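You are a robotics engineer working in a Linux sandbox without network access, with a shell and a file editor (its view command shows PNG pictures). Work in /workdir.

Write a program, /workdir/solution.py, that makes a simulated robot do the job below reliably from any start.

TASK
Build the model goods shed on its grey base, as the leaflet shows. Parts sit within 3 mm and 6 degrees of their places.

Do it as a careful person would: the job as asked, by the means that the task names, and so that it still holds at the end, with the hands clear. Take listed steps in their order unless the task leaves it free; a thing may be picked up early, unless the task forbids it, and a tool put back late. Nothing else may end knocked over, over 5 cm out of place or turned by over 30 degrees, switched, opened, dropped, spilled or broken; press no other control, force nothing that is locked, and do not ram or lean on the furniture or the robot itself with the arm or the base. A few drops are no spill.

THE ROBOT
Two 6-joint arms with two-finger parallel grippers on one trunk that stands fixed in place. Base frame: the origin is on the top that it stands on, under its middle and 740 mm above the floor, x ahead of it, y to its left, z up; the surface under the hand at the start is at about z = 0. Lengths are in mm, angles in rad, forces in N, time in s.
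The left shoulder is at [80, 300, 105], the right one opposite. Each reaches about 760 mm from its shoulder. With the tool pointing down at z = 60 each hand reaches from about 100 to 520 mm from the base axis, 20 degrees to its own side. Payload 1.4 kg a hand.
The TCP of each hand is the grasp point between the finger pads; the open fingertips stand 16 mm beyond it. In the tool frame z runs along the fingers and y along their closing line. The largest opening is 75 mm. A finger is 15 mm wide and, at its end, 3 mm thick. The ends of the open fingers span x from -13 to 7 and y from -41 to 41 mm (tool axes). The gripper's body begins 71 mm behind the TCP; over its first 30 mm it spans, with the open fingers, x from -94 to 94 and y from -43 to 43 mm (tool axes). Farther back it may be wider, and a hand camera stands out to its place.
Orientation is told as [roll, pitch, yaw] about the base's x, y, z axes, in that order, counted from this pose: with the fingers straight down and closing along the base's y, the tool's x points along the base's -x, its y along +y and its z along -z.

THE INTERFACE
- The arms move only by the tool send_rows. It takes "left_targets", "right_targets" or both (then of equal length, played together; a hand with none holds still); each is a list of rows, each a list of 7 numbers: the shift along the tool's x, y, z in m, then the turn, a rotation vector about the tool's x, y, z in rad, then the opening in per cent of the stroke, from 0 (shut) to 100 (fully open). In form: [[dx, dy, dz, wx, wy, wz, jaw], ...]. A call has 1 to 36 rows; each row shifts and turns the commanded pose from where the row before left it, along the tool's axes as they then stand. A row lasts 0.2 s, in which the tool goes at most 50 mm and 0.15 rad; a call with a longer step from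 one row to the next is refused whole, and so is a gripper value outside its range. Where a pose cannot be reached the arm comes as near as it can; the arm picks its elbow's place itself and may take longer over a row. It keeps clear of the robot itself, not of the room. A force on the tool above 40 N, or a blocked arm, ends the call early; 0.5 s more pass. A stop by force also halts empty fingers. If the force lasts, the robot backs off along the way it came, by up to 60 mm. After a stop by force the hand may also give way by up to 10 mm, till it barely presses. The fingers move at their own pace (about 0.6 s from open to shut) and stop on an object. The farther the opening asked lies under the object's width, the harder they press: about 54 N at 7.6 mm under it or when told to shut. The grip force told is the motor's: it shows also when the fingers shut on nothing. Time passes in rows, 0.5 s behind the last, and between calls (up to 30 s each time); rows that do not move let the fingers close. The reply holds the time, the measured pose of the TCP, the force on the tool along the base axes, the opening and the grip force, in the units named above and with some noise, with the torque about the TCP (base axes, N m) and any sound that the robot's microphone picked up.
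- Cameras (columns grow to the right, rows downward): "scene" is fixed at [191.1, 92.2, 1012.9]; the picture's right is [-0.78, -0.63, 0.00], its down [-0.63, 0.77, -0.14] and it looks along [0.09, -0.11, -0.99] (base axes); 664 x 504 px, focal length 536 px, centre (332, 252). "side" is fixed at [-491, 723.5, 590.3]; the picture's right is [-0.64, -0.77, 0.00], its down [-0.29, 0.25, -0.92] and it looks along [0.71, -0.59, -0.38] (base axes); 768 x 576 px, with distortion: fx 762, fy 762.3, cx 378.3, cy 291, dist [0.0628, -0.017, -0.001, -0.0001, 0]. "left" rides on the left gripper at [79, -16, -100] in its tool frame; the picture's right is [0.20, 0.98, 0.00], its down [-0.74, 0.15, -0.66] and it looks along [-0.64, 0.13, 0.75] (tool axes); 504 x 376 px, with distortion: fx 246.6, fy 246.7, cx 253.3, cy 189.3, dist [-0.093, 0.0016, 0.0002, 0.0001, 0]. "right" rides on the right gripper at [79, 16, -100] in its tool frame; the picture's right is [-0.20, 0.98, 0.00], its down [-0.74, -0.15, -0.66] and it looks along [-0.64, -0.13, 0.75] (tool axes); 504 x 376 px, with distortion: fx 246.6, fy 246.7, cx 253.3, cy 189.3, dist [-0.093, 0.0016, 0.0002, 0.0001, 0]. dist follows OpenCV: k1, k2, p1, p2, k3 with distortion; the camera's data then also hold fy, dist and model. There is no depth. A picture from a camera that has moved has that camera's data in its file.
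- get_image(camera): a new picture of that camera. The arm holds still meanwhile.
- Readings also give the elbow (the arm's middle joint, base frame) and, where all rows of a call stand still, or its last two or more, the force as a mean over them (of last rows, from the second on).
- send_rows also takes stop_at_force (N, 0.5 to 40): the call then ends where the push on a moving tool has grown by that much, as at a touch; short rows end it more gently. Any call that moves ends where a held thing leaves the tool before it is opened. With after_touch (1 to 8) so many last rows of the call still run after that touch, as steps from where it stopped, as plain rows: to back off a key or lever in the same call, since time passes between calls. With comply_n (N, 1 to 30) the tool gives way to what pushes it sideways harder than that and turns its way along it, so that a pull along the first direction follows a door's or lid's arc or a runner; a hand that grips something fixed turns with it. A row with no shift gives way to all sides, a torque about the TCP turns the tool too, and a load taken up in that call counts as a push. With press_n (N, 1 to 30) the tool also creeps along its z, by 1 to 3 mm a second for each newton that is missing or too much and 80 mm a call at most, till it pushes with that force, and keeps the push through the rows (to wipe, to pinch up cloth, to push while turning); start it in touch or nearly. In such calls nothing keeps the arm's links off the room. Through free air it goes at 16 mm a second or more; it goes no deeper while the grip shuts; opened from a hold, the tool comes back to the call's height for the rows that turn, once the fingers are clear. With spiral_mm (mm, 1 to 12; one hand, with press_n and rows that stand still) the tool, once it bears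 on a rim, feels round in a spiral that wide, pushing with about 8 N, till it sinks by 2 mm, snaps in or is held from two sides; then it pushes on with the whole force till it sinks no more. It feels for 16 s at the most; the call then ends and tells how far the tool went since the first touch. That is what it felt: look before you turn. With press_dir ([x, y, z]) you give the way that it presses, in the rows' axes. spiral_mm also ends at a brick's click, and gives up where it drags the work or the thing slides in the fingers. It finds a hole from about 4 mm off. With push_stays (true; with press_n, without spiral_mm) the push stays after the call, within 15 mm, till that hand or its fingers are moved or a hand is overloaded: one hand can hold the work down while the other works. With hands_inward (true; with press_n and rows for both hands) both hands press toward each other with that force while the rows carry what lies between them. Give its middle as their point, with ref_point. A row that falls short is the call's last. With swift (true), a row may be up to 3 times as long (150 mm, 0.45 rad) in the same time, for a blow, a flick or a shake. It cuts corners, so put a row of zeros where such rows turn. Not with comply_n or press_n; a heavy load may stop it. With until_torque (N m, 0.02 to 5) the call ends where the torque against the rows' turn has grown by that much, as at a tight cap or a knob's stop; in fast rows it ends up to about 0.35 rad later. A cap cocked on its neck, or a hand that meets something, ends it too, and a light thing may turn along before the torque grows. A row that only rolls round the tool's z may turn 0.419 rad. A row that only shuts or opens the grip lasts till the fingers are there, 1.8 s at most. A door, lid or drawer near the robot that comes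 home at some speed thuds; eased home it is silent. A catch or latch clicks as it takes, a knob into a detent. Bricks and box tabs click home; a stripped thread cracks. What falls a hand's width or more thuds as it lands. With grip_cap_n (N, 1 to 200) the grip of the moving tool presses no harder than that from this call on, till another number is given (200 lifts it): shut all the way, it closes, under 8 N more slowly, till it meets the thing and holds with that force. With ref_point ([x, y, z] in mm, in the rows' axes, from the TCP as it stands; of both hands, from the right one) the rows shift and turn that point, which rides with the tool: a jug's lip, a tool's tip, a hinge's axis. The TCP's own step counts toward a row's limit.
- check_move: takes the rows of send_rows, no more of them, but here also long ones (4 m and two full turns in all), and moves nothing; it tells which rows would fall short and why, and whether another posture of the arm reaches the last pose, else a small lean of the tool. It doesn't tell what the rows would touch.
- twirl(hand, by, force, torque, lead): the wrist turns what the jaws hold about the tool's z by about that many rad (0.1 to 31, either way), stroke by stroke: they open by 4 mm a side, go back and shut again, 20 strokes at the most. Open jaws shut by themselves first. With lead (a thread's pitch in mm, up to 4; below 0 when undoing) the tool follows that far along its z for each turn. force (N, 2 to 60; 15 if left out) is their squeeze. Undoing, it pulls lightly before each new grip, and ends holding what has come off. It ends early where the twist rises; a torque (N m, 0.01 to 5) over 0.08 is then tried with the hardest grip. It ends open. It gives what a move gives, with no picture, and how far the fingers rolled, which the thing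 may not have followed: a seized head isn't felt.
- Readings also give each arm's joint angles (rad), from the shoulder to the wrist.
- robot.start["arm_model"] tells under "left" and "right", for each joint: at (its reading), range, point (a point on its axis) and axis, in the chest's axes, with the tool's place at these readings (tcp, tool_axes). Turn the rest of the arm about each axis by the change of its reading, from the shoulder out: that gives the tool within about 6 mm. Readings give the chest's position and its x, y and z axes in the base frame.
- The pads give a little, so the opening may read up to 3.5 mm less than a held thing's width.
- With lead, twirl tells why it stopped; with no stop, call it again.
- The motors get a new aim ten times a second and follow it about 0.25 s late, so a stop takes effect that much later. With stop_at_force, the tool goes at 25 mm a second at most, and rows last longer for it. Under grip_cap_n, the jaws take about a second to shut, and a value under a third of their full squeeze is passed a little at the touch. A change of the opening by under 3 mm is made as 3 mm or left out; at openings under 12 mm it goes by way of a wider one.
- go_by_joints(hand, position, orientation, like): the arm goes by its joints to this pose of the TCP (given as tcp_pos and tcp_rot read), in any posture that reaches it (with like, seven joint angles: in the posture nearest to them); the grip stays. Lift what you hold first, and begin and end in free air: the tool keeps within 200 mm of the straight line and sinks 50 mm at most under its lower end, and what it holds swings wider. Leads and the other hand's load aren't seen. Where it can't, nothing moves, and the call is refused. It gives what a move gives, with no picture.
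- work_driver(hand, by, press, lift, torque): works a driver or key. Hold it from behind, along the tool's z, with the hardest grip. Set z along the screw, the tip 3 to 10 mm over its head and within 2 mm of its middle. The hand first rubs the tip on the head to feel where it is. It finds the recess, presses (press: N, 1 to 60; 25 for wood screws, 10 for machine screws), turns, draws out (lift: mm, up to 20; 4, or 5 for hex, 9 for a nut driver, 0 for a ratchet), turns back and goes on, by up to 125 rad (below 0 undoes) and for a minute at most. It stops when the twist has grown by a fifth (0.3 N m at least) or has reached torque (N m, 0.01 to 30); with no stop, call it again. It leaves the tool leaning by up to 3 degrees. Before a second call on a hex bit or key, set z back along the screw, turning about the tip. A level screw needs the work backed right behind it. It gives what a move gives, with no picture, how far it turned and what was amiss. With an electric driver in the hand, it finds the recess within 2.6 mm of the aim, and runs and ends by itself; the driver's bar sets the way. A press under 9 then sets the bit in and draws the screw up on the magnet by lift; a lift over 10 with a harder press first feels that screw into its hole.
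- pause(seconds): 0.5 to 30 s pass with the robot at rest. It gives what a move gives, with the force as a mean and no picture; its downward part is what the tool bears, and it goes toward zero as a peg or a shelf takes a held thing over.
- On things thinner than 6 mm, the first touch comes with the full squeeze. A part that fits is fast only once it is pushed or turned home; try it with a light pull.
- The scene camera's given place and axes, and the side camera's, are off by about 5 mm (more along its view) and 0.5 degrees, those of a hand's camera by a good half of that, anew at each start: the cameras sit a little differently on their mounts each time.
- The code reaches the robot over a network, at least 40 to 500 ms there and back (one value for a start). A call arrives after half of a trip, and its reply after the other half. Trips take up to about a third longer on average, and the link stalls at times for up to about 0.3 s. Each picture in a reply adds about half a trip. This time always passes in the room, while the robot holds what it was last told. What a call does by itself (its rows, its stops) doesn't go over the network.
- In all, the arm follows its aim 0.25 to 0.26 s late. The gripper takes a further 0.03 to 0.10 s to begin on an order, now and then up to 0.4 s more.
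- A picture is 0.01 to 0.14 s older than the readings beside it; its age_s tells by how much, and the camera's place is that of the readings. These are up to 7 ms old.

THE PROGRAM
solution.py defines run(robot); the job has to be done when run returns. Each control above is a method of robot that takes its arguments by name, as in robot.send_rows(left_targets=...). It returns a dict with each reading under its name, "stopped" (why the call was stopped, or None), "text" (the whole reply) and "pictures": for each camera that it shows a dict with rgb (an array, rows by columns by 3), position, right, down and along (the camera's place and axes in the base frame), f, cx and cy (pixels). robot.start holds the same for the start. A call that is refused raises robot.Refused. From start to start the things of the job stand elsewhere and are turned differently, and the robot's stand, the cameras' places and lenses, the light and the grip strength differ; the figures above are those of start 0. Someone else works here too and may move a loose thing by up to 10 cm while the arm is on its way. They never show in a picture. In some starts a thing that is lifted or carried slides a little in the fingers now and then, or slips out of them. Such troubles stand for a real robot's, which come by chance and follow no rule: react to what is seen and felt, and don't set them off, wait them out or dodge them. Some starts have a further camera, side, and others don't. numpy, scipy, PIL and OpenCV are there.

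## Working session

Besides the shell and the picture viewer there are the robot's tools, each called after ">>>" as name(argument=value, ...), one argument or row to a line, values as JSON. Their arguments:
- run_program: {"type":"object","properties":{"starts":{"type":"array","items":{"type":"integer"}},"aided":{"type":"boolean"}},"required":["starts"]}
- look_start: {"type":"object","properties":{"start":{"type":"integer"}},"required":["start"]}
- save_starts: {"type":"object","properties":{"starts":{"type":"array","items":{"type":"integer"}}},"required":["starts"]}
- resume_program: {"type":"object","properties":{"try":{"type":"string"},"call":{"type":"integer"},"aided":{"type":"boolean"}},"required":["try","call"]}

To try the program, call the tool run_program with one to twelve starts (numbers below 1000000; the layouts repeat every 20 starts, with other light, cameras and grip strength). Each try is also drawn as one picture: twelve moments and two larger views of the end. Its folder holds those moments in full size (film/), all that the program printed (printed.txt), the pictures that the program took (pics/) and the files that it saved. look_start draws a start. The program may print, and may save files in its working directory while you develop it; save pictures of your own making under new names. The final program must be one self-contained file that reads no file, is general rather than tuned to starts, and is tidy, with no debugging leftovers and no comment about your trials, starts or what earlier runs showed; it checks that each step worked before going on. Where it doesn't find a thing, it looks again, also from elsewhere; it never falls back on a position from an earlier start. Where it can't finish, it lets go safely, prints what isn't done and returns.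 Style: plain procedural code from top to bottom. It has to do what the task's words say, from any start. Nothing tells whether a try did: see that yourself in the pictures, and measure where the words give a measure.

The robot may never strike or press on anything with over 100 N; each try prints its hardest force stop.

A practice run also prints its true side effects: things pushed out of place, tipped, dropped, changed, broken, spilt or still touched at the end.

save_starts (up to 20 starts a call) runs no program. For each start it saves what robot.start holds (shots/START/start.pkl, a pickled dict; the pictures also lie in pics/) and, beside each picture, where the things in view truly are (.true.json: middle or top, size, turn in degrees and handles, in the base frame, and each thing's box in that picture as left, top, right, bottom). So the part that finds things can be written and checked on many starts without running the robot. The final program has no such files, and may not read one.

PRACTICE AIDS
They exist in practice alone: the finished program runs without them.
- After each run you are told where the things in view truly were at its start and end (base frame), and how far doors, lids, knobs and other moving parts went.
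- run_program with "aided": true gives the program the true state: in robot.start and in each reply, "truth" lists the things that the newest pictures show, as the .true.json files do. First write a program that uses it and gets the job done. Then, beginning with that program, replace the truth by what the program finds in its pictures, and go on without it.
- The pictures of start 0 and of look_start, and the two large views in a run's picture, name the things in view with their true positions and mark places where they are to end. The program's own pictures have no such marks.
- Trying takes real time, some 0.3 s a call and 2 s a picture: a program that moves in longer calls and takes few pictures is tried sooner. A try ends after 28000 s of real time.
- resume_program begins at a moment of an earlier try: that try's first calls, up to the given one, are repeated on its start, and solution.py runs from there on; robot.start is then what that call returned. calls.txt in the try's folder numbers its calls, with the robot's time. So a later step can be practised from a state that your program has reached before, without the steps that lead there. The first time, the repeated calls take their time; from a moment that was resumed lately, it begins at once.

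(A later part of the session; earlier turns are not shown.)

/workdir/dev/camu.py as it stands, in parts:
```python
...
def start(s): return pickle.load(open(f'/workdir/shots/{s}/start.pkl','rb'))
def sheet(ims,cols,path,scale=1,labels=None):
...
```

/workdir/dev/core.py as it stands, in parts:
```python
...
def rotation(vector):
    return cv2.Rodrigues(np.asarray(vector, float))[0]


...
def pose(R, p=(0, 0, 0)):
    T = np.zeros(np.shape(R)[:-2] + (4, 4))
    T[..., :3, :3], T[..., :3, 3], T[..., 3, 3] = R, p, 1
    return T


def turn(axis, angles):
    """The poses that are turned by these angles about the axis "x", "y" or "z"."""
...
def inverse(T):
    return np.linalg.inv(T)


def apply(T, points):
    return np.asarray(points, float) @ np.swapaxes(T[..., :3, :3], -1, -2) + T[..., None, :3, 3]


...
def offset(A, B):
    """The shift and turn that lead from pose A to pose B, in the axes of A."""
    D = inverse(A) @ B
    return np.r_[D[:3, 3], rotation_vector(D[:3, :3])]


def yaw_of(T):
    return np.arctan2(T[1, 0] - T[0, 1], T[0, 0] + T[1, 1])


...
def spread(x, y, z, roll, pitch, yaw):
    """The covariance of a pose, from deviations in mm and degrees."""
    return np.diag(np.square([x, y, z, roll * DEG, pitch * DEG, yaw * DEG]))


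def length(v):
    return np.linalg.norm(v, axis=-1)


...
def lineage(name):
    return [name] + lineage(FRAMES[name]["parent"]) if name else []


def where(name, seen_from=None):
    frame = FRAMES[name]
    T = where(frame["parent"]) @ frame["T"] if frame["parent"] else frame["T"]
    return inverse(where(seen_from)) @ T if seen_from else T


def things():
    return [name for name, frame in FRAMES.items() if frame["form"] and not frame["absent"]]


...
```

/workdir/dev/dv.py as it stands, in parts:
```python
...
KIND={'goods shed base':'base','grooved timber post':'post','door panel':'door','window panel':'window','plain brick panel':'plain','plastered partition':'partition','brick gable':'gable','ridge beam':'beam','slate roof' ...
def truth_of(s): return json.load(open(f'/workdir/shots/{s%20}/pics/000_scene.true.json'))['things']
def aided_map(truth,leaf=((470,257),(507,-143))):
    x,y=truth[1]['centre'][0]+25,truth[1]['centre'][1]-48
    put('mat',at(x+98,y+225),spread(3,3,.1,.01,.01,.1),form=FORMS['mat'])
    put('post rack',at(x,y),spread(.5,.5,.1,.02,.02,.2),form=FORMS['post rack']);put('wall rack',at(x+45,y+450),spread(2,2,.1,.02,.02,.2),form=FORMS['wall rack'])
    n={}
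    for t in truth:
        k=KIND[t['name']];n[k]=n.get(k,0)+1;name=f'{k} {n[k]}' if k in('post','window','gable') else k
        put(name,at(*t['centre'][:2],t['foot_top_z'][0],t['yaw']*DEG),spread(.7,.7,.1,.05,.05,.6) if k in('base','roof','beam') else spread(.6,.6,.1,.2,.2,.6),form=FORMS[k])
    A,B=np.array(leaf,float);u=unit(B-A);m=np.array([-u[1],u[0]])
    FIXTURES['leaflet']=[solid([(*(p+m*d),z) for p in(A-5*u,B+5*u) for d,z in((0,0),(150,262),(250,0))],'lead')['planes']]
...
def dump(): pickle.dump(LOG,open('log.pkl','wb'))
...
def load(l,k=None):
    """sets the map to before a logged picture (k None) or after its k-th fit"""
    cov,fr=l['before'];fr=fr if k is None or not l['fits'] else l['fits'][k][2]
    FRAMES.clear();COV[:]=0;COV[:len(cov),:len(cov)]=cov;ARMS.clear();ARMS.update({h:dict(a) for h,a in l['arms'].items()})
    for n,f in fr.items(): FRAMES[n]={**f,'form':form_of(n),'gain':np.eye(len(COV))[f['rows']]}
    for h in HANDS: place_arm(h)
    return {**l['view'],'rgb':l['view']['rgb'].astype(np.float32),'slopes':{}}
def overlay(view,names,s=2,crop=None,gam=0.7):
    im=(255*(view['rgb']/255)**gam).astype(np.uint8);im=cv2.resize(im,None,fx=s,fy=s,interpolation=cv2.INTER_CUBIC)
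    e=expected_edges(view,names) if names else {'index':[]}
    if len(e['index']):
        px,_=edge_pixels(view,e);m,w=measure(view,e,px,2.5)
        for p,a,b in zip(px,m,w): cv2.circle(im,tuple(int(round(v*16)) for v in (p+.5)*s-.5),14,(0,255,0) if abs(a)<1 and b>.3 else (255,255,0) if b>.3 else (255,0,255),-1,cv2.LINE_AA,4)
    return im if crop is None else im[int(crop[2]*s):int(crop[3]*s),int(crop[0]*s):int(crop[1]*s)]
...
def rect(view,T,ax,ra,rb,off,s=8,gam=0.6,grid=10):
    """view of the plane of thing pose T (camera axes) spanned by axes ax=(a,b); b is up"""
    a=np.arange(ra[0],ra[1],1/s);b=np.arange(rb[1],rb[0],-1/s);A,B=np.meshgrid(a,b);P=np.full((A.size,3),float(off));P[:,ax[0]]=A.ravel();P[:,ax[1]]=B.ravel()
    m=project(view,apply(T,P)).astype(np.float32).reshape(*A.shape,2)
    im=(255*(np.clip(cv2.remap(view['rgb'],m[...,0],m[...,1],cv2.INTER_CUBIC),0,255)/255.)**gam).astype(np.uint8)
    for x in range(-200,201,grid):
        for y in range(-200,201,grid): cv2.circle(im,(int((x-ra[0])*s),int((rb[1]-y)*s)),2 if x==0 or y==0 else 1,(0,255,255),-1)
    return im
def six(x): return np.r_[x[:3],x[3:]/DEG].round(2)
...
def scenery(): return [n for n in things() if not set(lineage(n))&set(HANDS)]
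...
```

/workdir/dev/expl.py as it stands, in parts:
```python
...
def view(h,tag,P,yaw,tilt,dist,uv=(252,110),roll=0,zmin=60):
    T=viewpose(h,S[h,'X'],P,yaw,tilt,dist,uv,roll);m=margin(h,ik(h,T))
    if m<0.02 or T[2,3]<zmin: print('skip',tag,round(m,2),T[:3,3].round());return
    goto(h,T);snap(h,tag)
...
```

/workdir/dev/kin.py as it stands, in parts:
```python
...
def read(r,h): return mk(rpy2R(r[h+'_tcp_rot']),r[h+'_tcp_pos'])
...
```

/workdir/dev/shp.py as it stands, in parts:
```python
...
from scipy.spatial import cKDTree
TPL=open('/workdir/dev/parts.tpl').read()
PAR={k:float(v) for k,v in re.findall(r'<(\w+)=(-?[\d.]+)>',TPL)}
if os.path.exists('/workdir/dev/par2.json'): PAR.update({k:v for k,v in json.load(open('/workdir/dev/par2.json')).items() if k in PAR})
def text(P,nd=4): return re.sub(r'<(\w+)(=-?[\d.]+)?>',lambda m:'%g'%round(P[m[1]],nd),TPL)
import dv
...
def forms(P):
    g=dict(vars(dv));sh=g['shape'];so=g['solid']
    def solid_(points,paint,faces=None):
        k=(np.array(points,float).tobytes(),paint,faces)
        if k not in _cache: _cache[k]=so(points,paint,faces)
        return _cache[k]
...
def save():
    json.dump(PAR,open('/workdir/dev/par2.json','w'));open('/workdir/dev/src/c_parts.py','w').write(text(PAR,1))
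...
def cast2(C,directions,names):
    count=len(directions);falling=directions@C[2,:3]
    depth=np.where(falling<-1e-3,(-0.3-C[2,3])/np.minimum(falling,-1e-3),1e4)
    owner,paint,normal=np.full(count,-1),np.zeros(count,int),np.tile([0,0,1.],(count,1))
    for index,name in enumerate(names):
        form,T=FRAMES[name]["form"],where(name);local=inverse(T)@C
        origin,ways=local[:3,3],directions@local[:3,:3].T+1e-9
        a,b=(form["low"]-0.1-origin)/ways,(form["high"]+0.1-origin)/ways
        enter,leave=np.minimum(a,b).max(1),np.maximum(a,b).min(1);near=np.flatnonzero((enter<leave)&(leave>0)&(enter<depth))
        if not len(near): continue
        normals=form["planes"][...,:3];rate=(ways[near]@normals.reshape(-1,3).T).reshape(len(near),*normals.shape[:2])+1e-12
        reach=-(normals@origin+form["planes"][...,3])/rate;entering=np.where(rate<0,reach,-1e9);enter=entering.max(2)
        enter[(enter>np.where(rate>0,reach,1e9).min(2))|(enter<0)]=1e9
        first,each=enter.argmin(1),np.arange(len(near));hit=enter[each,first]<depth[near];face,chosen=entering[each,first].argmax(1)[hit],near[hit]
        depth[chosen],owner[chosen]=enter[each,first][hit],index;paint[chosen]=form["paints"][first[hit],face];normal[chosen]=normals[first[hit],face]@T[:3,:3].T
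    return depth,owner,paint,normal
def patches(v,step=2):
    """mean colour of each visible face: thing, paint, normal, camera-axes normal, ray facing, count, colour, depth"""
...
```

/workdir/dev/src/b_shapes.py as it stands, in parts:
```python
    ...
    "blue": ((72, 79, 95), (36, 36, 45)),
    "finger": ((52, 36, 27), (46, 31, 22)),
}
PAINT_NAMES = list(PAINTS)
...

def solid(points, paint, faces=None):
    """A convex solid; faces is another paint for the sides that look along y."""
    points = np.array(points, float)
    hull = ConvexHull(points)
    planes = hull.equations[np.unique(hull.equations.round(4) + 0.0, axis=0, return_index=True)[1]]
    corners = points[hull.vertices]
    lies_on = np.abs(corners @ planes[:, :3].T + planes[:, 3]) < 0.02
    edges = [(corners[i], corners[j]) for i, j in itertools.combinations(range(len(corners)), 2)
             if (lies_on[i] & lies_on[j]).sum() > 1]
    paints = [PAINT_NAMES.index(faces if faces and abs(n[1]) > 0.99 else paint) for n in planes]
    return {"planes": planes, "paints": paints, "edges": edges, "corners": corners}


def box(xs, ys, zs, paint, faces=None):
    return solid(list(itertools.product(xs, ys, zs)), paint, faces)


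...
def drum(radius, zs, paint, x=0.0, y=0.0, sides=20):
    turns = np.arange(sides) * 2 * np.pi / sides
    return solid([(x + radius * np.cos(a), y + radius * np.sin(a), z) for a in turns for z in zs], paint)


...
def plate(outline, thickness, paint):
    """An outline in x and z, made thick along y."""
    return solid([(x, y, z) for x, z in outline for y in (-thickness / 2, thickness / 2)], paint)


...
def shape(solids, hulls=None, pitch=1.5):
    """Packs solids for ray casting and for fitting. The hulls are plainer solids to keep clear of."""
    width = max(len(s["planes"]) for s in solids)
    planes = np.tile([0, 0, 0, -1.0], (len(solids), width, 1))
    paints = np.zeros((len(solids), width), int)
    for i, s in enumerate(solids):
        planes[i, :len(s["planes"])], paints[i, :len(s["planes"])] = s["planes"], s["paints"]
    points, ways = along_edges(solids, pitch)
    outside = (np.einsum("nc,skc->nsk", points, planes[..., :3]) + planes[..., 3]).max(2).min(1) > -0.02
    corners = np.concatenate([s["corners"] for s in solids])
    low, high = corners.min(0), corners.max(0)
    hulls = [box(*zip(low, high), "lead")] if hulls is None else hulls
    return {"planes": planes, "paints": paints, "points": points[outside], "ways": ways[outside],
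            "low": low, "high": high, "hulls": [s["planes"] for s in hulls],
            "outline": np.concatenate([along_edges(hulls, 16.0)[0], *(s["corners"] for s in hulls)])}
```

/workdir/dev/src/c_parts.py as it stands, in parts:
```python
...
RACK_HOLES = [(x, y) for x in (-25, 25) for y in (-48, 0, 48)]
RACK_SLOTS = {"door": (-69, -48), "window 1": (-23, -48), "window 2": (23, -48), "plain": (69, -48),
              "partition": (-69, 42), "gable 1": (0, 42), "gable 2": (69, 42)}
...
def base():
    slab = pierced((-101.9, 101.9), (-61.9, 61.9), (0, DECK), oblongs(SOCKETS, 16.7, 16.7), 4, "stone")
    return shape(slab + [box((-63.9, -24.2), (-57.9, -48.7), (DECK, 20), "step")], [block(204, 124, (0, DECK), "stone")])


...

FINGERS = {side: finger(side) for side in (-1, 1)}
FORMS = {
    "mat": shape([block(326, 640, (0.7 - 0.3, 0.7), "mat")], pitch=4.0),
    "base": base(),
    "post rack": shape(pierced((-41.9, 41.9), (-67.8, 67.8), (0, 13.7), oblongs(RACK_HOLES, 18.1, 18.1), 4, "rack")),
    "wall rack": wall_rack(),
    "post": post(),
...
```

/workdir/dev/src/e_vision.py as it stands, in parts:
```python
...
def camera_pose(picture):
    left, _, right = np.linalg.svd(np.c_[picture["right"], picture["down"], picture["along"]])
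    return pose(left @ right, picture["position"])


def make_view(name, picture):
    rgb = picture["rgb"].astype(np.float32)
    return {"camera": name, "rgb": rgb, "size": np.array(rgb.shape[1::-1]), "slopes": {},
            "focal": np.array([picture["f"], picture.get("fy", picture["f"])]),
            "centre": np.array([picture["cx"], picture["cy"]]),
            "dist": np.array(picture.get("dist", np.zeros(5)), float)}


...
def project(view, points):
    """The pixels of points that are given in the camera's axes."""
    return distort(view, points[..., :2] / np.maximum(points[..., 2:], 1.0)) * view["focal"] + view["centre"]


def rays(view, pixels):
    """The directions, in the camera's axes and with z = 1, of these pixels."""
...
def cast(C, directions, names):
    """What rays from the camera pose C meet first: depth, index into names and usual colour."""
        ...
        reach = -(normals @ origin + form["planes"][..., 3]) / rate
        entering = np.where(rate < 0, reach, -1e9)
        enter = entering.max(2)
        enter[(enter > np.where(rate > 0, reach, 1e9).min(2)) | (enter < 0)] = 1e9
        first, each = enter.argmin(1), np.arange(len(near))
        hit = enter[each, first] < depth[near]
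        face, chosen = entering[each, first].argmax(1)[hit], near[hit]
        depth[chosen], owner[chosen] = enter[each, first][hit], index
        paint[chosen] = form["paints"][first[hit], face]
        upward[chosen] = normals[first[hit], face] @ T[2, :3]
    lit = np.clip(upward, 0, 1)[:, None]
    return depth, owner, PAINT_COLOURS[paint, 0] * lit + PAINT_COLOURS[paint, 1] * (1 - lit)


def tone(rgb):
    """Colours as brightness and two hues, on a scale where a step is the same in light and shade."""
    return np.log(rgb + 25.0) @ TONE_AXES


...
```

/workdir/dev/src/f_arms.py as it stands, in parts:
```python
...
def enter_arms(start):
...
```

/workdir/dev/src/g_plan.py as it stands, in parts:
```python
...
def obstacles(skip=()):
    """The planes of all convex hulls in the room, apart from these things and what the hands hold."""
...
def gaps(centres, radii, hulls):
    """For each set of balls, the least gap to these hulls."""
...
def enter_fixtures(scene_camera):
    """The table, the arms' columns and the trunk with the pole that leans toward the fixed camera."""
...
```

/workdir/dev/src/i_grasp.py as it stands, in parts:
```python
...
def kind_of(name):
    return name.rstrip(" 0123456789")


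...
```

View /workdir/v/a.png

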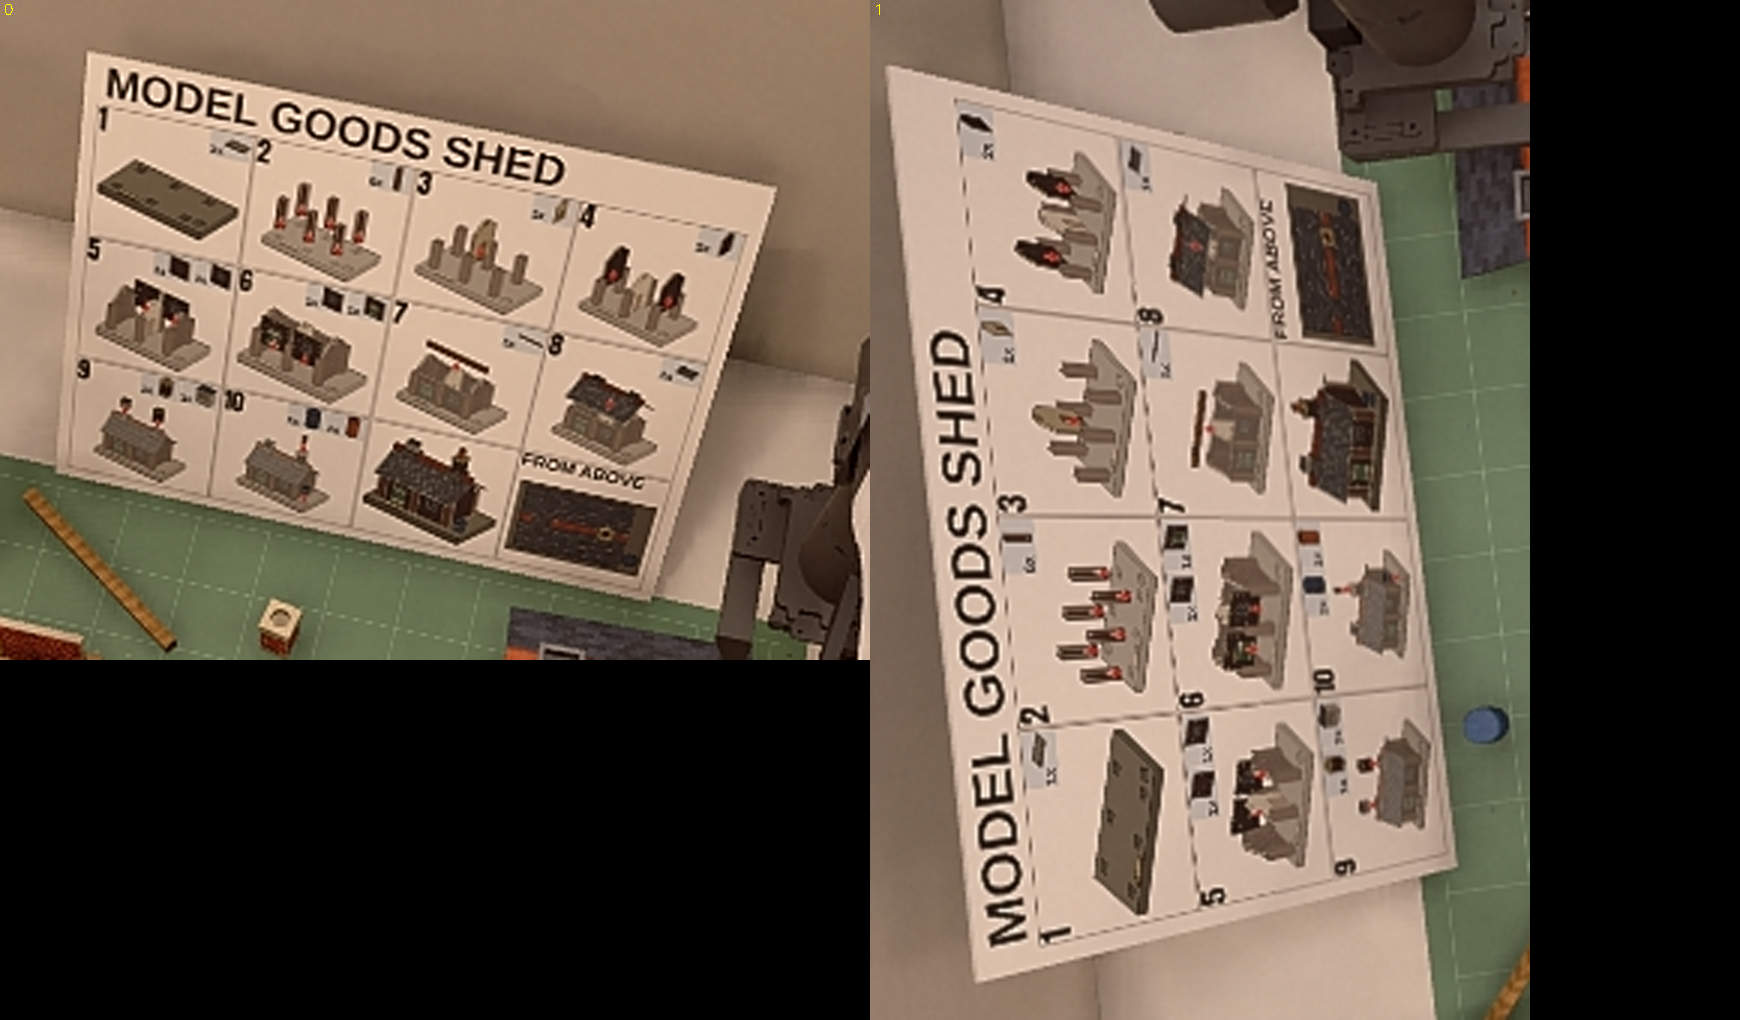

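```bash
cd /workdir/dev; python - <<'E'
from dv import *
from scipy.optimize import least_squares
ims=[]
for s,o,px in ((13,(260,0),[(57,472),(650,600),(776,187),(88,52)]),(9,(-290,70),[(1457,866),(1376,183),(887,66),(975,982)])):
    p=start(s)['pictures']['scene'];v=make_view('c',p);C=camera_pose(p);px=(np.array(px)+.5)/3-.5+o
    def T(x): return at(x[0],x[1],0,x[2])@turn('y',x[3])
    def f(x): return (project(v,apply(inverse(C)@T(x),[(0,x[4]/2,0),(0,-x[4]/2,0),(0,-x[4]/2,x[5]),(0,x[4]/2,x[5])]))-px).ravel()
    r=least_squares(f,[500,0,0,.5,420,297]);print(r.x,r.x[2:4]/DEG,r.fun)
    ims.append(rect(v,inverse(C)@T(r.x),(1,2),(-220,220),(-10,310),0,2,1,20))
sheet(ims,2,'/workdir/v/a.png')
E
```

```text
[483.75 -10.1    0.01   0.52 419.7  302.6 ] [ 0.62 29.81] [-0.28  0.2  -0.33 -0.33  0.33  0.07  0.19  0.04]
[530.52 -74.63   0.01   0.53 425.91 304.61] [ 0.73 30.41] [-0.08  0.19  0.11  0.03 -0.15 -0.02  0.12 -0.14]
```

View /workdir/v/a.png

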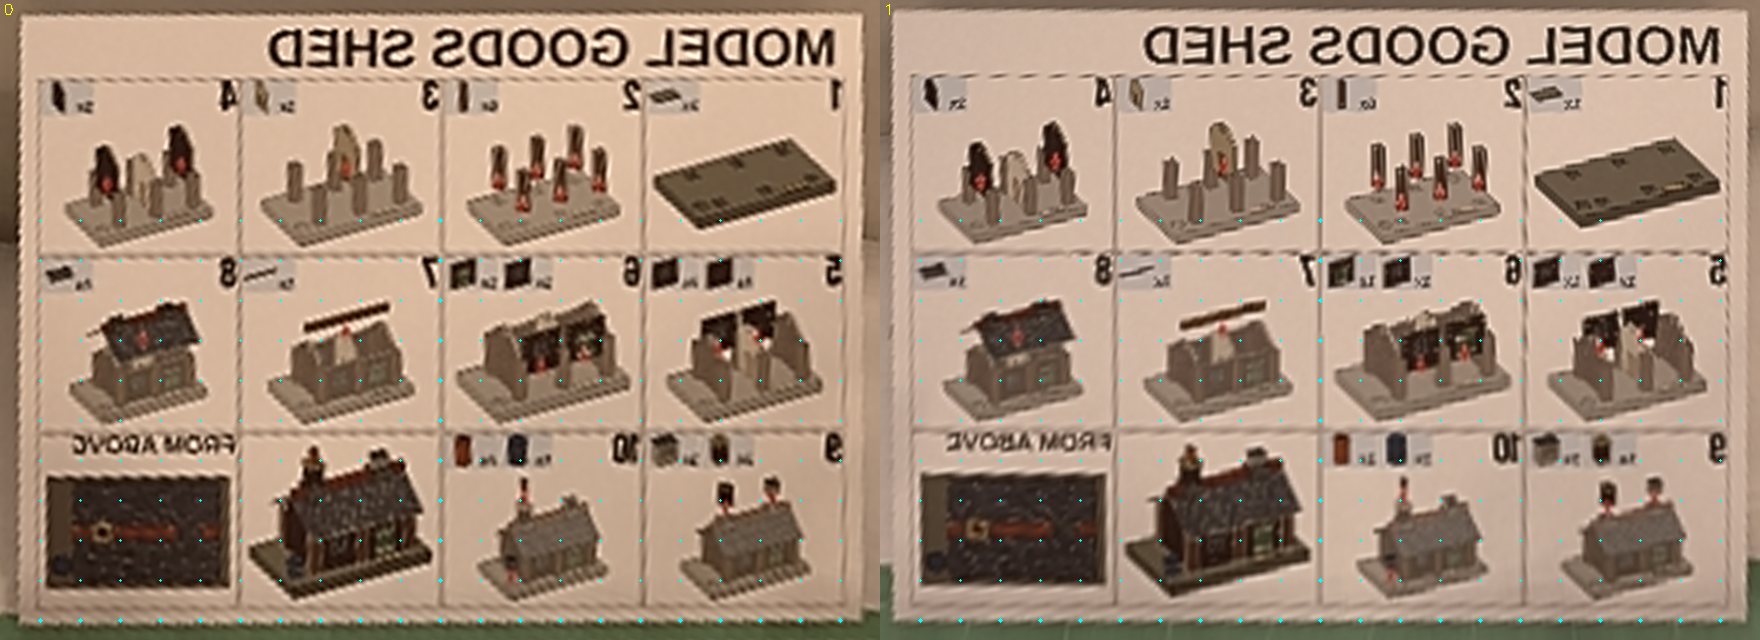

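```bash
cd /workdir/dev; python - <<'E'
s=open('parts.tpl').read()
s=s.replace('''FINGERS = {side''','''def leaflet():
    def patch(ys, heights, proud, paint):
        return solid(apply(turn("y", 30 * DEG), list(itertools.product((-proud, 1), ys, heights))), paint)

    sketches = [patch((y - 30, y + 30), (h - 18, h + 18), 0.1, "stone") for y in (-150, -50, 50, 150) for h in (38, 125, 213)]
    return shape([patch((-211, 211), (0, 303), 0, "paper"), patch((-196, -106), (18, 72), 0.2, "slate"),
                  patch((-85, -10), (22, 72), 0.2, "slate"), *sketches],
                 [plate([(-6, 0), (146, 266), (250, 0)], 434, "paper")], pitch=50.0)


FINGERS = {side''').replace('''    "base": base(),''','''    "leaflet": leaflet(),
    "base": base(),''')
open('parts.tpl','w').write(s)
s=open('src/b_shapes.py').read()
s=s.replace('''    "finger": ((52''','''    "paper": ((240, 200, 170), (215, 175, 148)),
    "finger": ((52''')
s=s.replace('''def solid(points, paint, faces=None):
    """A convex solid; faces is another paint for the sides that look along y."""''','''def solid(points, paint):
    """The convex solid round these points."""''').replace('''    paints = [PAINT_NAMES.index(faces if faces and abs(n[1]) > 0.99 else paint) for n in planes]
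    return {"planes": planes, "paints": paints,''','''    return {"planes": planes, "paint": PAINT_NAMES.index(paint),''').replace(', paint, faces=None)',', paint)').replace(', paint, faces)',', paint)')
s=s.replace('''    paints = np.zeros((len(solids), width), int)
''','').replace('''        planes[i, :len(s["planes"])], paints[i, :len(s["planes"])] = s["planes"], s["paints"]''','''        planes[i, :len(s["planes"])] = s["planes"]''').replace('"paints": paints,','"paints": np.array([s["paint"] for s in solids]),')
open('src/b_shapes.py','w').write(s)
s=open('src/e_vision.py').read().replace('form["paints"][first[hit], face]','form["paints"][first[hit]]');open('src/e_vision.py','w').write(s)
s=open('shp.py').read().replace('form["paints"][first[hit],face]','form["paints"][first[hit]]').replace('paint,faces=None','paint').replace('paint,faces','paint');open('shp.py','w').write(s)
from shp import *
save()
E
cat > src/h_find.py <<'E'


# ---------------------------------------------------------------- finding things

WORK_AREA = np.array([(-40.0, -760.0), (660.0, 760.0)])
COLOUR_DOUBT = np.array([0.7, 0.28, 0.28], np.float32)


def family(name):
    return [other for other in things() if name in lineage(other)]


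def mismatch(tones, wanted):
    """From 0 to 1: how unlike these tones are."""
    squares = np.square((tones - wanted) / COLOUR_DOUBT).sum(-1)
    return squares / (1 + squares)


def pixel_grid(low, high, stride):
    """The middles of the squares of stride by stride pixels, from the low square up to the high one."""
    return (np.stack(np.meshgrid(np.arange(low[0], high[0]), np.arange(low[1], high[1])), -1) + 0.5) * stride - 0.5


def compare(view, names, stride):
    """The picture's tones freed of its colour cast, how badly these things explain them, and how high those stand there."""
    C, size = where(view["camera"]), view["size"] // stride
    directions = rays(view, pixel_grid((0, 0), size, stride).reshape(-1, 2))
    depth, _, colour = cast(C, directions, names)
    points = apply(C, directions * depth[:, None])
    tones = tone(cv2.resize(view["rgb"][:size[1] * stride, :size[0] * stride], size, interpolation=cv2.INTER_AREA))
    misses = tones - tone(colour).reshape(tones.shape)
    inside = ((points[:, :2] > WORK_AREA[0]) & (points[:, :2] < WORK_AREA[1])).all(1)
    some, colour_cast = misses.reshape(-1, 3)[inside][::7], np.zeros(3)
    for _ in range(12):
        colour_cast = np.average(some, axis=0, weights=(1 - mismatch(some, colour_cast)) ** 2)
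    return ((tones - colour_cast).astype(np.float32), mismatch(misses, colour_cast).astype(np.float32),
            points[:, 2].reshape(tones.shape[:2]))


def slide(view, name, compared, stride, reach):
    """Slides the likeness of a thing over the picture by up to so many squares.

    Returns how much better, up to 1, it explains the picture at its best, and the shift on the table to there.
    """
    C, names = where(view["camera"]), family(name)
    outline = np.concatenate([apply(where(other), FRAMES[other]["form"]["outline"]) for other in names])
    pixels = project(view, apply(inverse(C), outline)) / stride
    low, high = pixels.min(0).astype(int) - 4, pixels.max(0).astype(int) + 6
    grid = pixel_grid(low, high, stride)
    _, owner, colour = cast(C, rays(view, grid.reshape(-1, 2)), names)
    inside = (owner >= 0).reshape(grid.shape[:2]).astype(np.float32)
    rim = cv2.dilate(inside, np.ones((9, 9))) - cv2.dilate(inside, np.ones((3, 3)))
    rows, columns = [np.arange(low[k] - reach, high[k] + reach) for k in (1, 0)]
    tones, miss, height = [image[np.ix_(rows.clip(0, len(image) - 1), columns.clip(0, image.shape[1] - 1))] for image in compared]
    shown = (height < outline[:, 2].max()) * np.outer(rows == rows.clip(0, len(compared[1]) - 1), columns == columns.clip(0, compared[1].shape[1] - 1))
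    score = -0.5 * cv2.matchTemplate(miss * shown, rim, cv2.TM_CCORR) / rim.sum()
    shades, shade = np.unique(colour.round(-1) * (owner >= 0)[:, None], axis=0, return_inverse=True)
    for k in range(1, len(shades)):
        gain = (miss - mismatch(tones, tone(shades[k]).astype(np.float32))) * shown
        score += cv2.matchTemplate(gain, (shade == k).reshape(inside.shape).astype(np.float32), cv2.TM_CCORR) / inside.sum()
    _, best, _, spot = cv2.minMaxLoc(score)
    middle = outline.mean(0)
    way = C[:3, :3] @ rays(view, project(view, apply(inverse(C), [middle]))[0] + (np.array(spot) - reach) * stride)
    return best, C[:3, 3] + way * (middle[2] - C[2, 3]) / way[2] - middle


def stands_free(name):
    """Whether a thing's middle lies outside all other things."""
    form = FRAMES[name]["form"]
    return gaps(apply(where(name), [(form["low"] + form["high"]) / 2]), 0, obstacles(family(name) + ["mat"])) > 0


def candidates(view, name, rests, area):
    """The poses, with scores and the best first, in which the picture may show a thing: it rests in
    one of the given poses, turned about the vertical by up to the angle given with it, and within this area."""
    frame, C, kept = FRAMES[name], where(view["camera"]), FRAMES[name]["T"]
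    size = (frame["form"]["high"] - frame["form"]["low"])[:2]
    pixel = C[2, 3] / view["focal"][0]
    stride, cell = int(np.sqrt(size.prod()) / pixel / 35) + 1, 0.09 * C[2, 3] + 0.1 * size.max()
    compared = compare(view, [other for other in things() if other not in family(name)], stride)
    cells = np.stack(np.meshgrid(*[np.linspace(a, b, int((b - a) / cell) * 2 + 3)[1::2] for a, b in area.T], 0), -1).reshape(-1, 3)
    seen = apply(inverse(C), cells)
    cells = cells[(seen[:, 2] > 0.5 * length(seen)) & (np.abs(project(view, seen) / view["size"] - 0.5) < 0.56).all(1)]

    def attempt(T, reach):
        frame["T"] = T
        score, shift = slide(view, name, compared, stride, int(reach / pixel / stride) + 1)
        frame["T"] = at(*shift) @ T
        return score if stands_free(name) else -1.0, frame["T"]

    found, step = [], 30 * DEG * min(1.0, (size.min() / size.max()) ** 0.5 * 1.2)
    for middle, (rest, span) in itertools.product(cells, rests):
        yaws = np.linspace(-span, span, int(2 * span / step) + 2)[:-1] + span / (int(2 * span / step) + 1)
        found += [max((attempt(at(*middle, yaw) @ rest, 0.75 * cell) for yaw in yaws), key=first)]
    found = sorted(found, key=first, reverse=True)[:4]
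    for turned in (0.33 * step, 0.11 * step):
        found = [max((attempt(pose(rotation((0, 0, k * turned)) @ T[:3, :3], T[:3, 3]), 0.15 * cell) for k in (-1, 0, 1)), key=first)
                 for _, T in found]
    frame["T"] = kept
    return sorted(found, key=first, reverse=True)


def first(pair):
    return pair[0]
E
cat > t1.py <<'E'
from dv import *
SP={'base':180,'roof':180,'beam':90,'chimney':45,'vent':90,'barrel':0,'pot':0,'mat':5,'leaflet':10}
def survey(p,s):
    FRAMES.clear();COV[:]=0;enter_arms(start(s));enter_fixtures(p['position'])
    put('scene',camera_pose(p),spread(4,4,8,.5,.5,.5));v=make_view('scene',p);out=[]
    for n in ('mat','leaflet','base','roof','beam','chimney','barrel','vent','pot'):
        put(n,at(),spread(10,10,0,0,0,2),form=FORMS[n]);t=time.time()
        if n=='mat':
            put('post rack',at(-98,-225),spread(.5,.5,0,0,0,.1),'mat',FORMS['post rack']);put('wall rack',at(-53,225),spread(.5,.5,0,0,0,.1),'mat',FORMS['wall rack'])
            for k,h in enumerate(RACK_HOLES): put(f'post {k+1}',at(*h,4),spread(.4,.4,.1,.2,.2,.6),'post rack',FORMS['post'])
            for k,h in RACK_SLOTS.items(): put(k,at(*h,4,np.pi/2),spread(.4,.4,.1,.2,.2,.6),'wall rack',FORMS[kind_of(k)])
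        M=where('mat')[:2,3];area=WORK_AREA if n=='mat' else np.array([M+(60,-120),M+(220,120)]) if n=='leaflet' else np.clip([M-(500,430),M+(300,430)],*WORK_AREA)
        c=candidates(v,n,[(np.eye(4),SP[n]*DEG)],area);FRAMES[n]['T']=c[0][1];o=[x for x in c if length(x[1][:3,3]-c[0][1][:3,3])>25]
        r=dv._fit(v,family(n))[n] if n in('mat','base','roof','beam') else (0,0)
        out.append(f"{n} {c[0][0]:.2f}/{o[0][0] if o else 0:.2f} {r[1]:.2f} {where(n)[:2,3].round().astype(int)} {yaw_of(where(n))/DEG:.0f} {time.time()-t:.0f}s")
    print(s,' | '.join(out),flush=True);return v
import dv
ims=[]
for s in map(int,sys.argv[1:]):
    v=survey(start(s)['pictures']['scene'],s)
    print('   ',[(t['name'][-4:],t['centre'][:2],t['yaw']) for t in truth_of(s) if t['name'][-4:] in('base','roof','beam')])
    im=overlay(v,[],1.4)
    for n in scenery():
        for q in project(v,apply(where(n,'scene'),FRAMES[n]['form']['outline'])): cv2.circle(im,tuple(((q+.5)*1.4).astype(int)),1,(0,255,255),-1)
    ims.append(im)
sheet(ims,2,'/workdir/v/a.png',1,sys.argv[1:])
E
time python t1.py 0 12
```

```text
Traceback (most recent call last):
  File "<stdin>", line 27, in <module>
  File "/workdir/dev/shp.py", line 1, in <module>
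    from dv import *
  File "/workdir/dev/dv.py", line 4, in <module>
    for _f in sorted(glob.glob('/workdir/dev/src/[a-z]_*.py')): exec(compile(open(_f).read(),_f,'exec'))
                                                                ~~~~^^^^^^^^^^^^^^^^^^^^^^^^^^^^^^^^^^^^
  File "/workdir/dev/src/c_parts.py", line 77, in <module>
    "window": panel(block(26.3, 5.9, (25.2, 49.7), "cream", "pane"), block(29.5, 9, (22.7, 25.2), "cream")),
                    ~~~~~^^^^^^^^^^^^^^^^^^^^^^^^^^^^^^^^^^^^^^^^^^
TypeError: block() takes 4 positional arguments but 5 were given
Traceback (most recent call last):
  File "/workdir/dev/t1.py", line 1, in <module>
    from dv import *
  File "/workdir/dev/dv.py", line 4, in <module>
    for _f in sorted(glob.glob('/workdir/dev/src/[a-z]_*.py')): exec(compile(open(_f).read(),_f,'exec'))
                                                                ~~~~^^^^^^^^^^^^^^^^^^^^^^^^^^^^^^^^^^^^
  File "/workdir/dev/src/c_parts.py", line 77, in <module>
    "window": panel(block(26.3, 5.9, (25.2, 49.7), "cream", "pane"), block(29.5, 9, (22.7, 25.2), "cream")),
                    ~~~~~^^^^^^^^^^^^^^^^^^^^^^^^^^^^^^^^^^^^^^^^^^
TypeError: block() takes 4 positional arguments but 5 were given

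real	0m0.483s
user	0m0.654s
sys	0m0.028s
```

```bash
cd /workdir/dev; sed -i 's/, "cream", "pane")/, "pane")/' parts.tpl; cat > regen.py <<'E'
import re,json
T=open('/workdir/dev/parts.tpl').read();Q={k:float(v) for k,v in re.findall(r'<(\w+)=(-?[\d.]+)>',T)};Q.update(json.load(open('/workdir/dev/par2.json')))
open('/workdir/dev/src/c_parts.py','w').write(re.sub(r'<(\w+)(=-?[\d.]+)?>',lambda m:'%g'%round(Q[m[1]],1),T))
E
python regen.py; time python t1.py 0 12
```

```text
0 mat 0.09/0.00 0.61 [391 -50] 0 2s | leaflet -0.02/0.00 0.00 [537 -38] 0 1s | base 0.48/0.00 1.00 [394 -42] 100 6s | roof 0.13/0.12 0.16 [ 209 -489] -83 6s | beam 0.25/0.00 1.00 [142 149] 77 10s | chimney 0.20/0.00 0.00 [607 211] -34 2s | barrel 0.47/0.00 0.00 [479 103] -3 2s | vent 0.28/0.00 0.00 [258 -88] 42 3s | pot 0.02/0.00 0.00 [ 327 -184] -7 2s
    [('base', [387.0, -42.0], 100.0), ('beam', [136.0, 150.0], 77.0), ('roof', [436.0, -303.0], -77.0)]
12 mat 0.14/0.00 0.80 [ 366 -356] -0 1s | leaflet -0.09/0.00 0.00 [ 514 -352] 0 0s | base 0.12/0.00 1.00 [ 101 -575] -118 3s | roof 0.08/0.00 0.09 [ 369 -349] 169 4s | beam 0.20/0.00 0.85 [456 -66] 51 5s | chimney 0.23/0.00 0.00 [ 437 -234] 18 2s | barrel 0.39/0.00 0.00 [ 391 -631] -13 1s | vent 0.18/0.00 0.00 [ 452 -176] 67 2s | pot 0.04/0.00 0.00 [ 385 -513] 0 1s
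    [('base', [118.0, -569.0], -118.0), ('beam', [475.0, -60.0], -127.0), ('roof', [358.0, -372.0], 37.0)]
real	0m54.577s
user	1m8.949s
sys	0m0.663s
```

View /workdir/v/a.png

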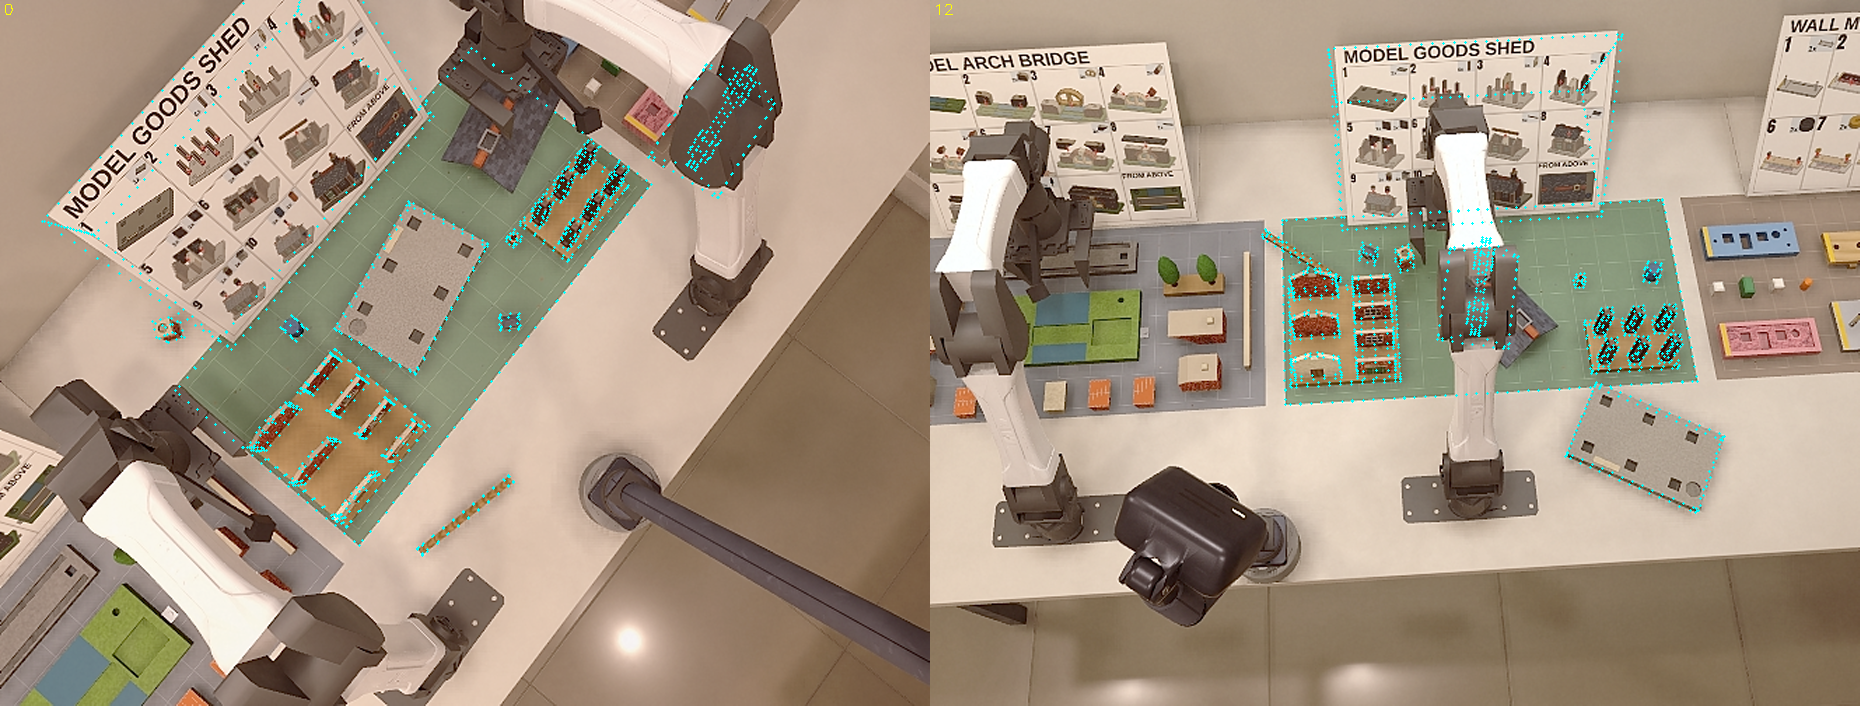

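```bash
cd /workdir/dev; cat > t1.py <<'E'
from shp import *
SP={'base':180,'roof':180,'beam':90,'chimney':45,'vent':90,'barrel':0,'pot':0,'mat':5,'leaflet':10}
def kit():
    put('post rack',at(-98,-225),spread(.5,.5,0,0,0,.1),'mat',FORMS['post rack']);put('wall rack',at(-53,225),spread(.5,.5,0,0,0,.1),'mat',FORMS['wall rack'])
    for k,h in enumerate(RACK_HOLES): put(f'post {k+1}',at(*h,4),spread(.4,.4,.1,.2,.2,.6),'post rack',FORMS['post'])
    for k,h in RACK_SLOTS.items(): put(k,at(*h,4,np.pi/2),spread(.4,.4,.1,.2,.2,.6),'wall rack',FORMS[kind_of(k)])
def survey(p,s):
    FRAMES.clear();COV[:]=0;enter_arms(start(s));enter_fixtures(p['position']);tr={KIND[t['name']]:t for t in truth_of(s)};P=np.array(truth_of(s)[1]['centre'][:2])+(25,-48)
    put('scene',camera_pose(p),spread(5,5,10,.6,.6,.6));v=make_view('scene',p);out=[]
    put('mat',at(*(P+(98,225))),spread(.5,.5,0,0,0,.05),form=FORMS['mat']);kit()
    for n in ('base','roof','beam'): put(n,at(*tr[n]['centre'][:2],0,tr[n]['yaw']*DEG),spread(.5,.5,0,0,0,.5),form=FORMS[n])
    r=dv._fit(v,scenery());out.append(str(six(offset(camera_pose(p),where('scene')))))
    for n in ('leaflet','chimney','barrel','vent','pot'):
        put(n,at(),spread(10,10,0,0,0,2),form=FORMS[n]);t=time.time()
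        M=where('mat')[:2,3];area=np.array([M+(60,-120),M+(220,120)]) if n=='leaflet' else np.clip([M-(500,430),M+(300,430)],*WORK_AREA)
        c=candidates(v,n,[(np.eye(4),SP[n]*DEG)],area);FRAMES[n]['T']=c[0][1];o=[x for x in c if length(x[1][:3,3]-c[0][1][:3,3])>25]
        out.append(f"{n} {c[0][0]:.2f}/{o[0][0] if o else 0:.2f} {(where(n)[:2,3]-M*(n=='leaflet')).round().astype(int)} {yaw_of(where(n))/DEG:.0f}")
    print(s,' | '.join(out),flush=True);return v
if __name__=='__main__':
  R={}
  for s in map(int,sys.argv[2:]):
    v=survey(start(s)['pictures']['scene'],s);R[s]=({n:where(n) for n in scenery()+['scene']},patches(v,1))
  pickle.dump(R,open(f'sc{sys.argv[1]}.pkl','wb'))
E
export OMP_NUM_THREADS=1; (python t1.py a 0 1 2 3 4 5 6 7 8 9 > a.txt &  python t1.py b 10 11 12 13 14 15 16 17 18 19 > b.txt; wait); cat a.txt b.txt
```

```text
0 [ 3.04  1.44 -5.41 -0.21  0.17  0.12] | leaflet -0.02/0.00 [145   9] 0 | chimney 0.20/0.00 [600 211] -37 | barrel 0.46/0.00 [473 103] -13 | vent 0.28/0.15 [252 -87] 42 | pot 0.02/0.00 [ 320 -181] 3
1 [ 1.8   3.38 -5.47 -0.34  0.42 -0.11] | leaflet -0.03/0.00 [165   0] 0 | chimney 0.41/0.00 [491  29] -5 | barrel 0.41/0.00 [ 409 -166] 10 | vent 0.22/0.15 [430  -7] -7 | pot 0.04/0.00 [ 225 -142] -3
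2 [2.89 4.96 5.15 0.03 0.24 0.25] | leaflet -0.02/0.00 [163   2] 0 | chimney 0.23/0.00 [99 81] -44 | barrel 0.43/0.00 [407  92] 3 | vent 0.19/0.15 [-54  -6] 0 | pot 0.11/0.00 [462  84] 0
3 [ 1.08 -3.6   4.43  0.28  0.27  0.22] | leaflet -0.03/0.00 [154 -62] 2 | chimney 0.46/0.00 [444  14] -21 | barrel 0.43/0.00 [ 461 -168] -10 | vent 0.28/0.00 [455 125] 38 | pot 0.04/0.00 [ 198 -188] -3
4 [-2.1  -1.06 -0.55 -0.12  0.13  0.14] | leaflet 0.03/-0.06 [ 147 -104] 0 | chimney 0.40/0.00 [451 -63] 18 | barrel 0.40/0.00 [ 184 -161] -3 | vent 0.24/0.11 [150 -89] 45 | pot 0.05/0.00 [ 347 -224] -10
5 [ 5.08  4.73 -5.47  0.16 -0.06 -0.17] | leaflet -0.03/0.00 [166   0] 0 | chimney 0.36/0.00 [ 430 -175] -34 | barrel 0.00/0.00 [553 293] 7 | vent 0.21/0.12 [ 344 -177] -67 | pot 0.00/0.00 [ 598 -372] -13
6 [ 0.27 -0.21 -2.89 -0.45  0.53  0.27] | leaflet -0.02/0.00 [123  10] 0 | chimney 0.37/0.00 [ 229 -134] 40 | barrel 0.29/0.00 [197  -5] -13 | vent 0.23/0.00 [125 -75] -77 | pot 0.02/0.00 [ 353 -263] 10
7 [ 0.71 -4.55  1.07 -0.17 -0.38  0.48] | leaflet 0.03/-0.07 [137 -77] 2 | chimney 0.30/0.00 [219 149] -37 | barrel 0.40/0.00 [ 206 -163] -3 | vent 0.24/0.00 [555 241] -77 | pot 0.08/0.00 [ 410 -137] -13
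8 [ 1.42  7.54 -3.01  0.86  0.35  0.3 ] | leaflet -0.01/0.00 [161   9] 0 | chimney 0.40/0.00 [479  37] -40 | barrel 0.37/0.00 [ 203 -276] 0 | vent 0.03/0.02 [454 348] 13 | pot 0.05/0.00 [197 -24] -10
9 [-0.76  3.57  9.29 -0.08  0.02  0.38] | leaflet -0.08/0.00 [150 -22] 0 | chimney 0.41/0.00 [447  82] -47 | barrel 0.41/0.00 [496  58] 10 | vent 0.25/0.20 [ 427 -131] -45 | pot 0.00/0.00 [451 299] 13
10 [-0.9   1.75  2.9  -0.51 -0.01  0.09] | leaflet -0.02/0.00 [141  31] 0 | chimney 0.36/0.00 [ 125 -173] 27 | barrel 0.40/0.00 [125  -8] -7 | vent 0.24/0.00 [143 -51] 84 | pot 0.08/0.00 [389 103] -3
11 [ 4.89 -3.61  2.03  0.05  0.12 -0.04] | leaflet -0.02/0.00 [144 -45] 5 | chimney 0.28/0.00 [538 181] 5 | barrel 0.28/0.00 [ 154 -331] 0 | vent 0.17/0.13 [404  16] -61 | pot 0.03/0.00 [461 200] -13
12 [ 0.17 -2.9  13.49  0.34 -0.27  0.15] | leaflet -0.11/0.00 [148   4] 0 | chimney 0.27/0.00 [ 451 -230] 18 | barrel 0.37/0.00 [ 406 -627] -13 | vent 0.18/0.00 [ 467 -171] 58 | pot 0.03/0.00 [ 399 -509] 7
13 [-2.3   0.89  4.46  0.61 -0.2   0.21] | leaflet -0.12/0.00 [165   3] 0 | chimney 0.39/0.00 [406  28] -11 | barrel 0.32/0.00 [164 -96] -13 | vent 0.28/0.04 [37 75] -45 | pot 0.06/0.00 [165  77] 10
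14 [ 0.97  8.32 -5.91 -0.5  -0.31  0.07] | leaflet -0.02/0.00 [167   1] 0 | chimney 0.29/0.00 [162 -93] 34 | barrel 0.42/0.00 [ 216 -148] -3 | vent 0.24/0.00 [464 197] -87 | pot 0.12/0.00 [ 324 -301] -10
15 [0.2  0.85 0.98 0.3  0.09 0.26] | leaflet -0.01/0.00 [165  -3] 0 | chimney 0.41/0.00 [264 -59] -5 | barrel 0.43/0.00 [256  92] -13 | vent 0.24/0.14 [202 -29] -67 | pot 0.17/0.00 [491  99] -3
16 [ 6.27  6.6  -9.56 -0.39  0.37  0.34] | leaflet -0.04/0.00 [166   5] 0 | chimney 0.15/0.00 [144 -26] 24 | barrel 0.31/0.00 [  99 -103] -3 | vent 0.24/0.00 [454 -43] -87 | pot 0.01/0.00 [293 153] -13
17 [ 0.01  5.93 -5.43 -0.04  0.13 -0.02] | leaflet 0.00/0.00 [165   0] 0 | chimney 0.32/0.00 [434 -73] -18 | barrel 0.42/0.00 [483  33] -10 | vent 0.24/0.00 [ 225 -122] -61 | pot 0.09/0.00 [  99 -141] -13
18 [ 3.35 -0.01  1.07  0.91  0.28 -0.35] | leaflet -0.04/0.00 [164  -2] 0 | chimney 0.33/0.00 [507 -77] -15 | barrel 0.42/0.00 [509  64] -13 | vent 0.19/0.12 [ 457 -119] 39 | pot 0.02/0.00 [458 115] -13
19 [  3.58  -3.49 -11.66   0.25  -0.55  -0.04] | leaflet -0.06/0.00 [167  -3] 0 | chimney 0.37/0.00 [493 -51] 37 | barrel 0.32/0.00 [204 -71] 0 | vent 0.21/0.07 [ 441 -116] -87 | pot 0.02/0.02 [ 560 -508] -13
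```

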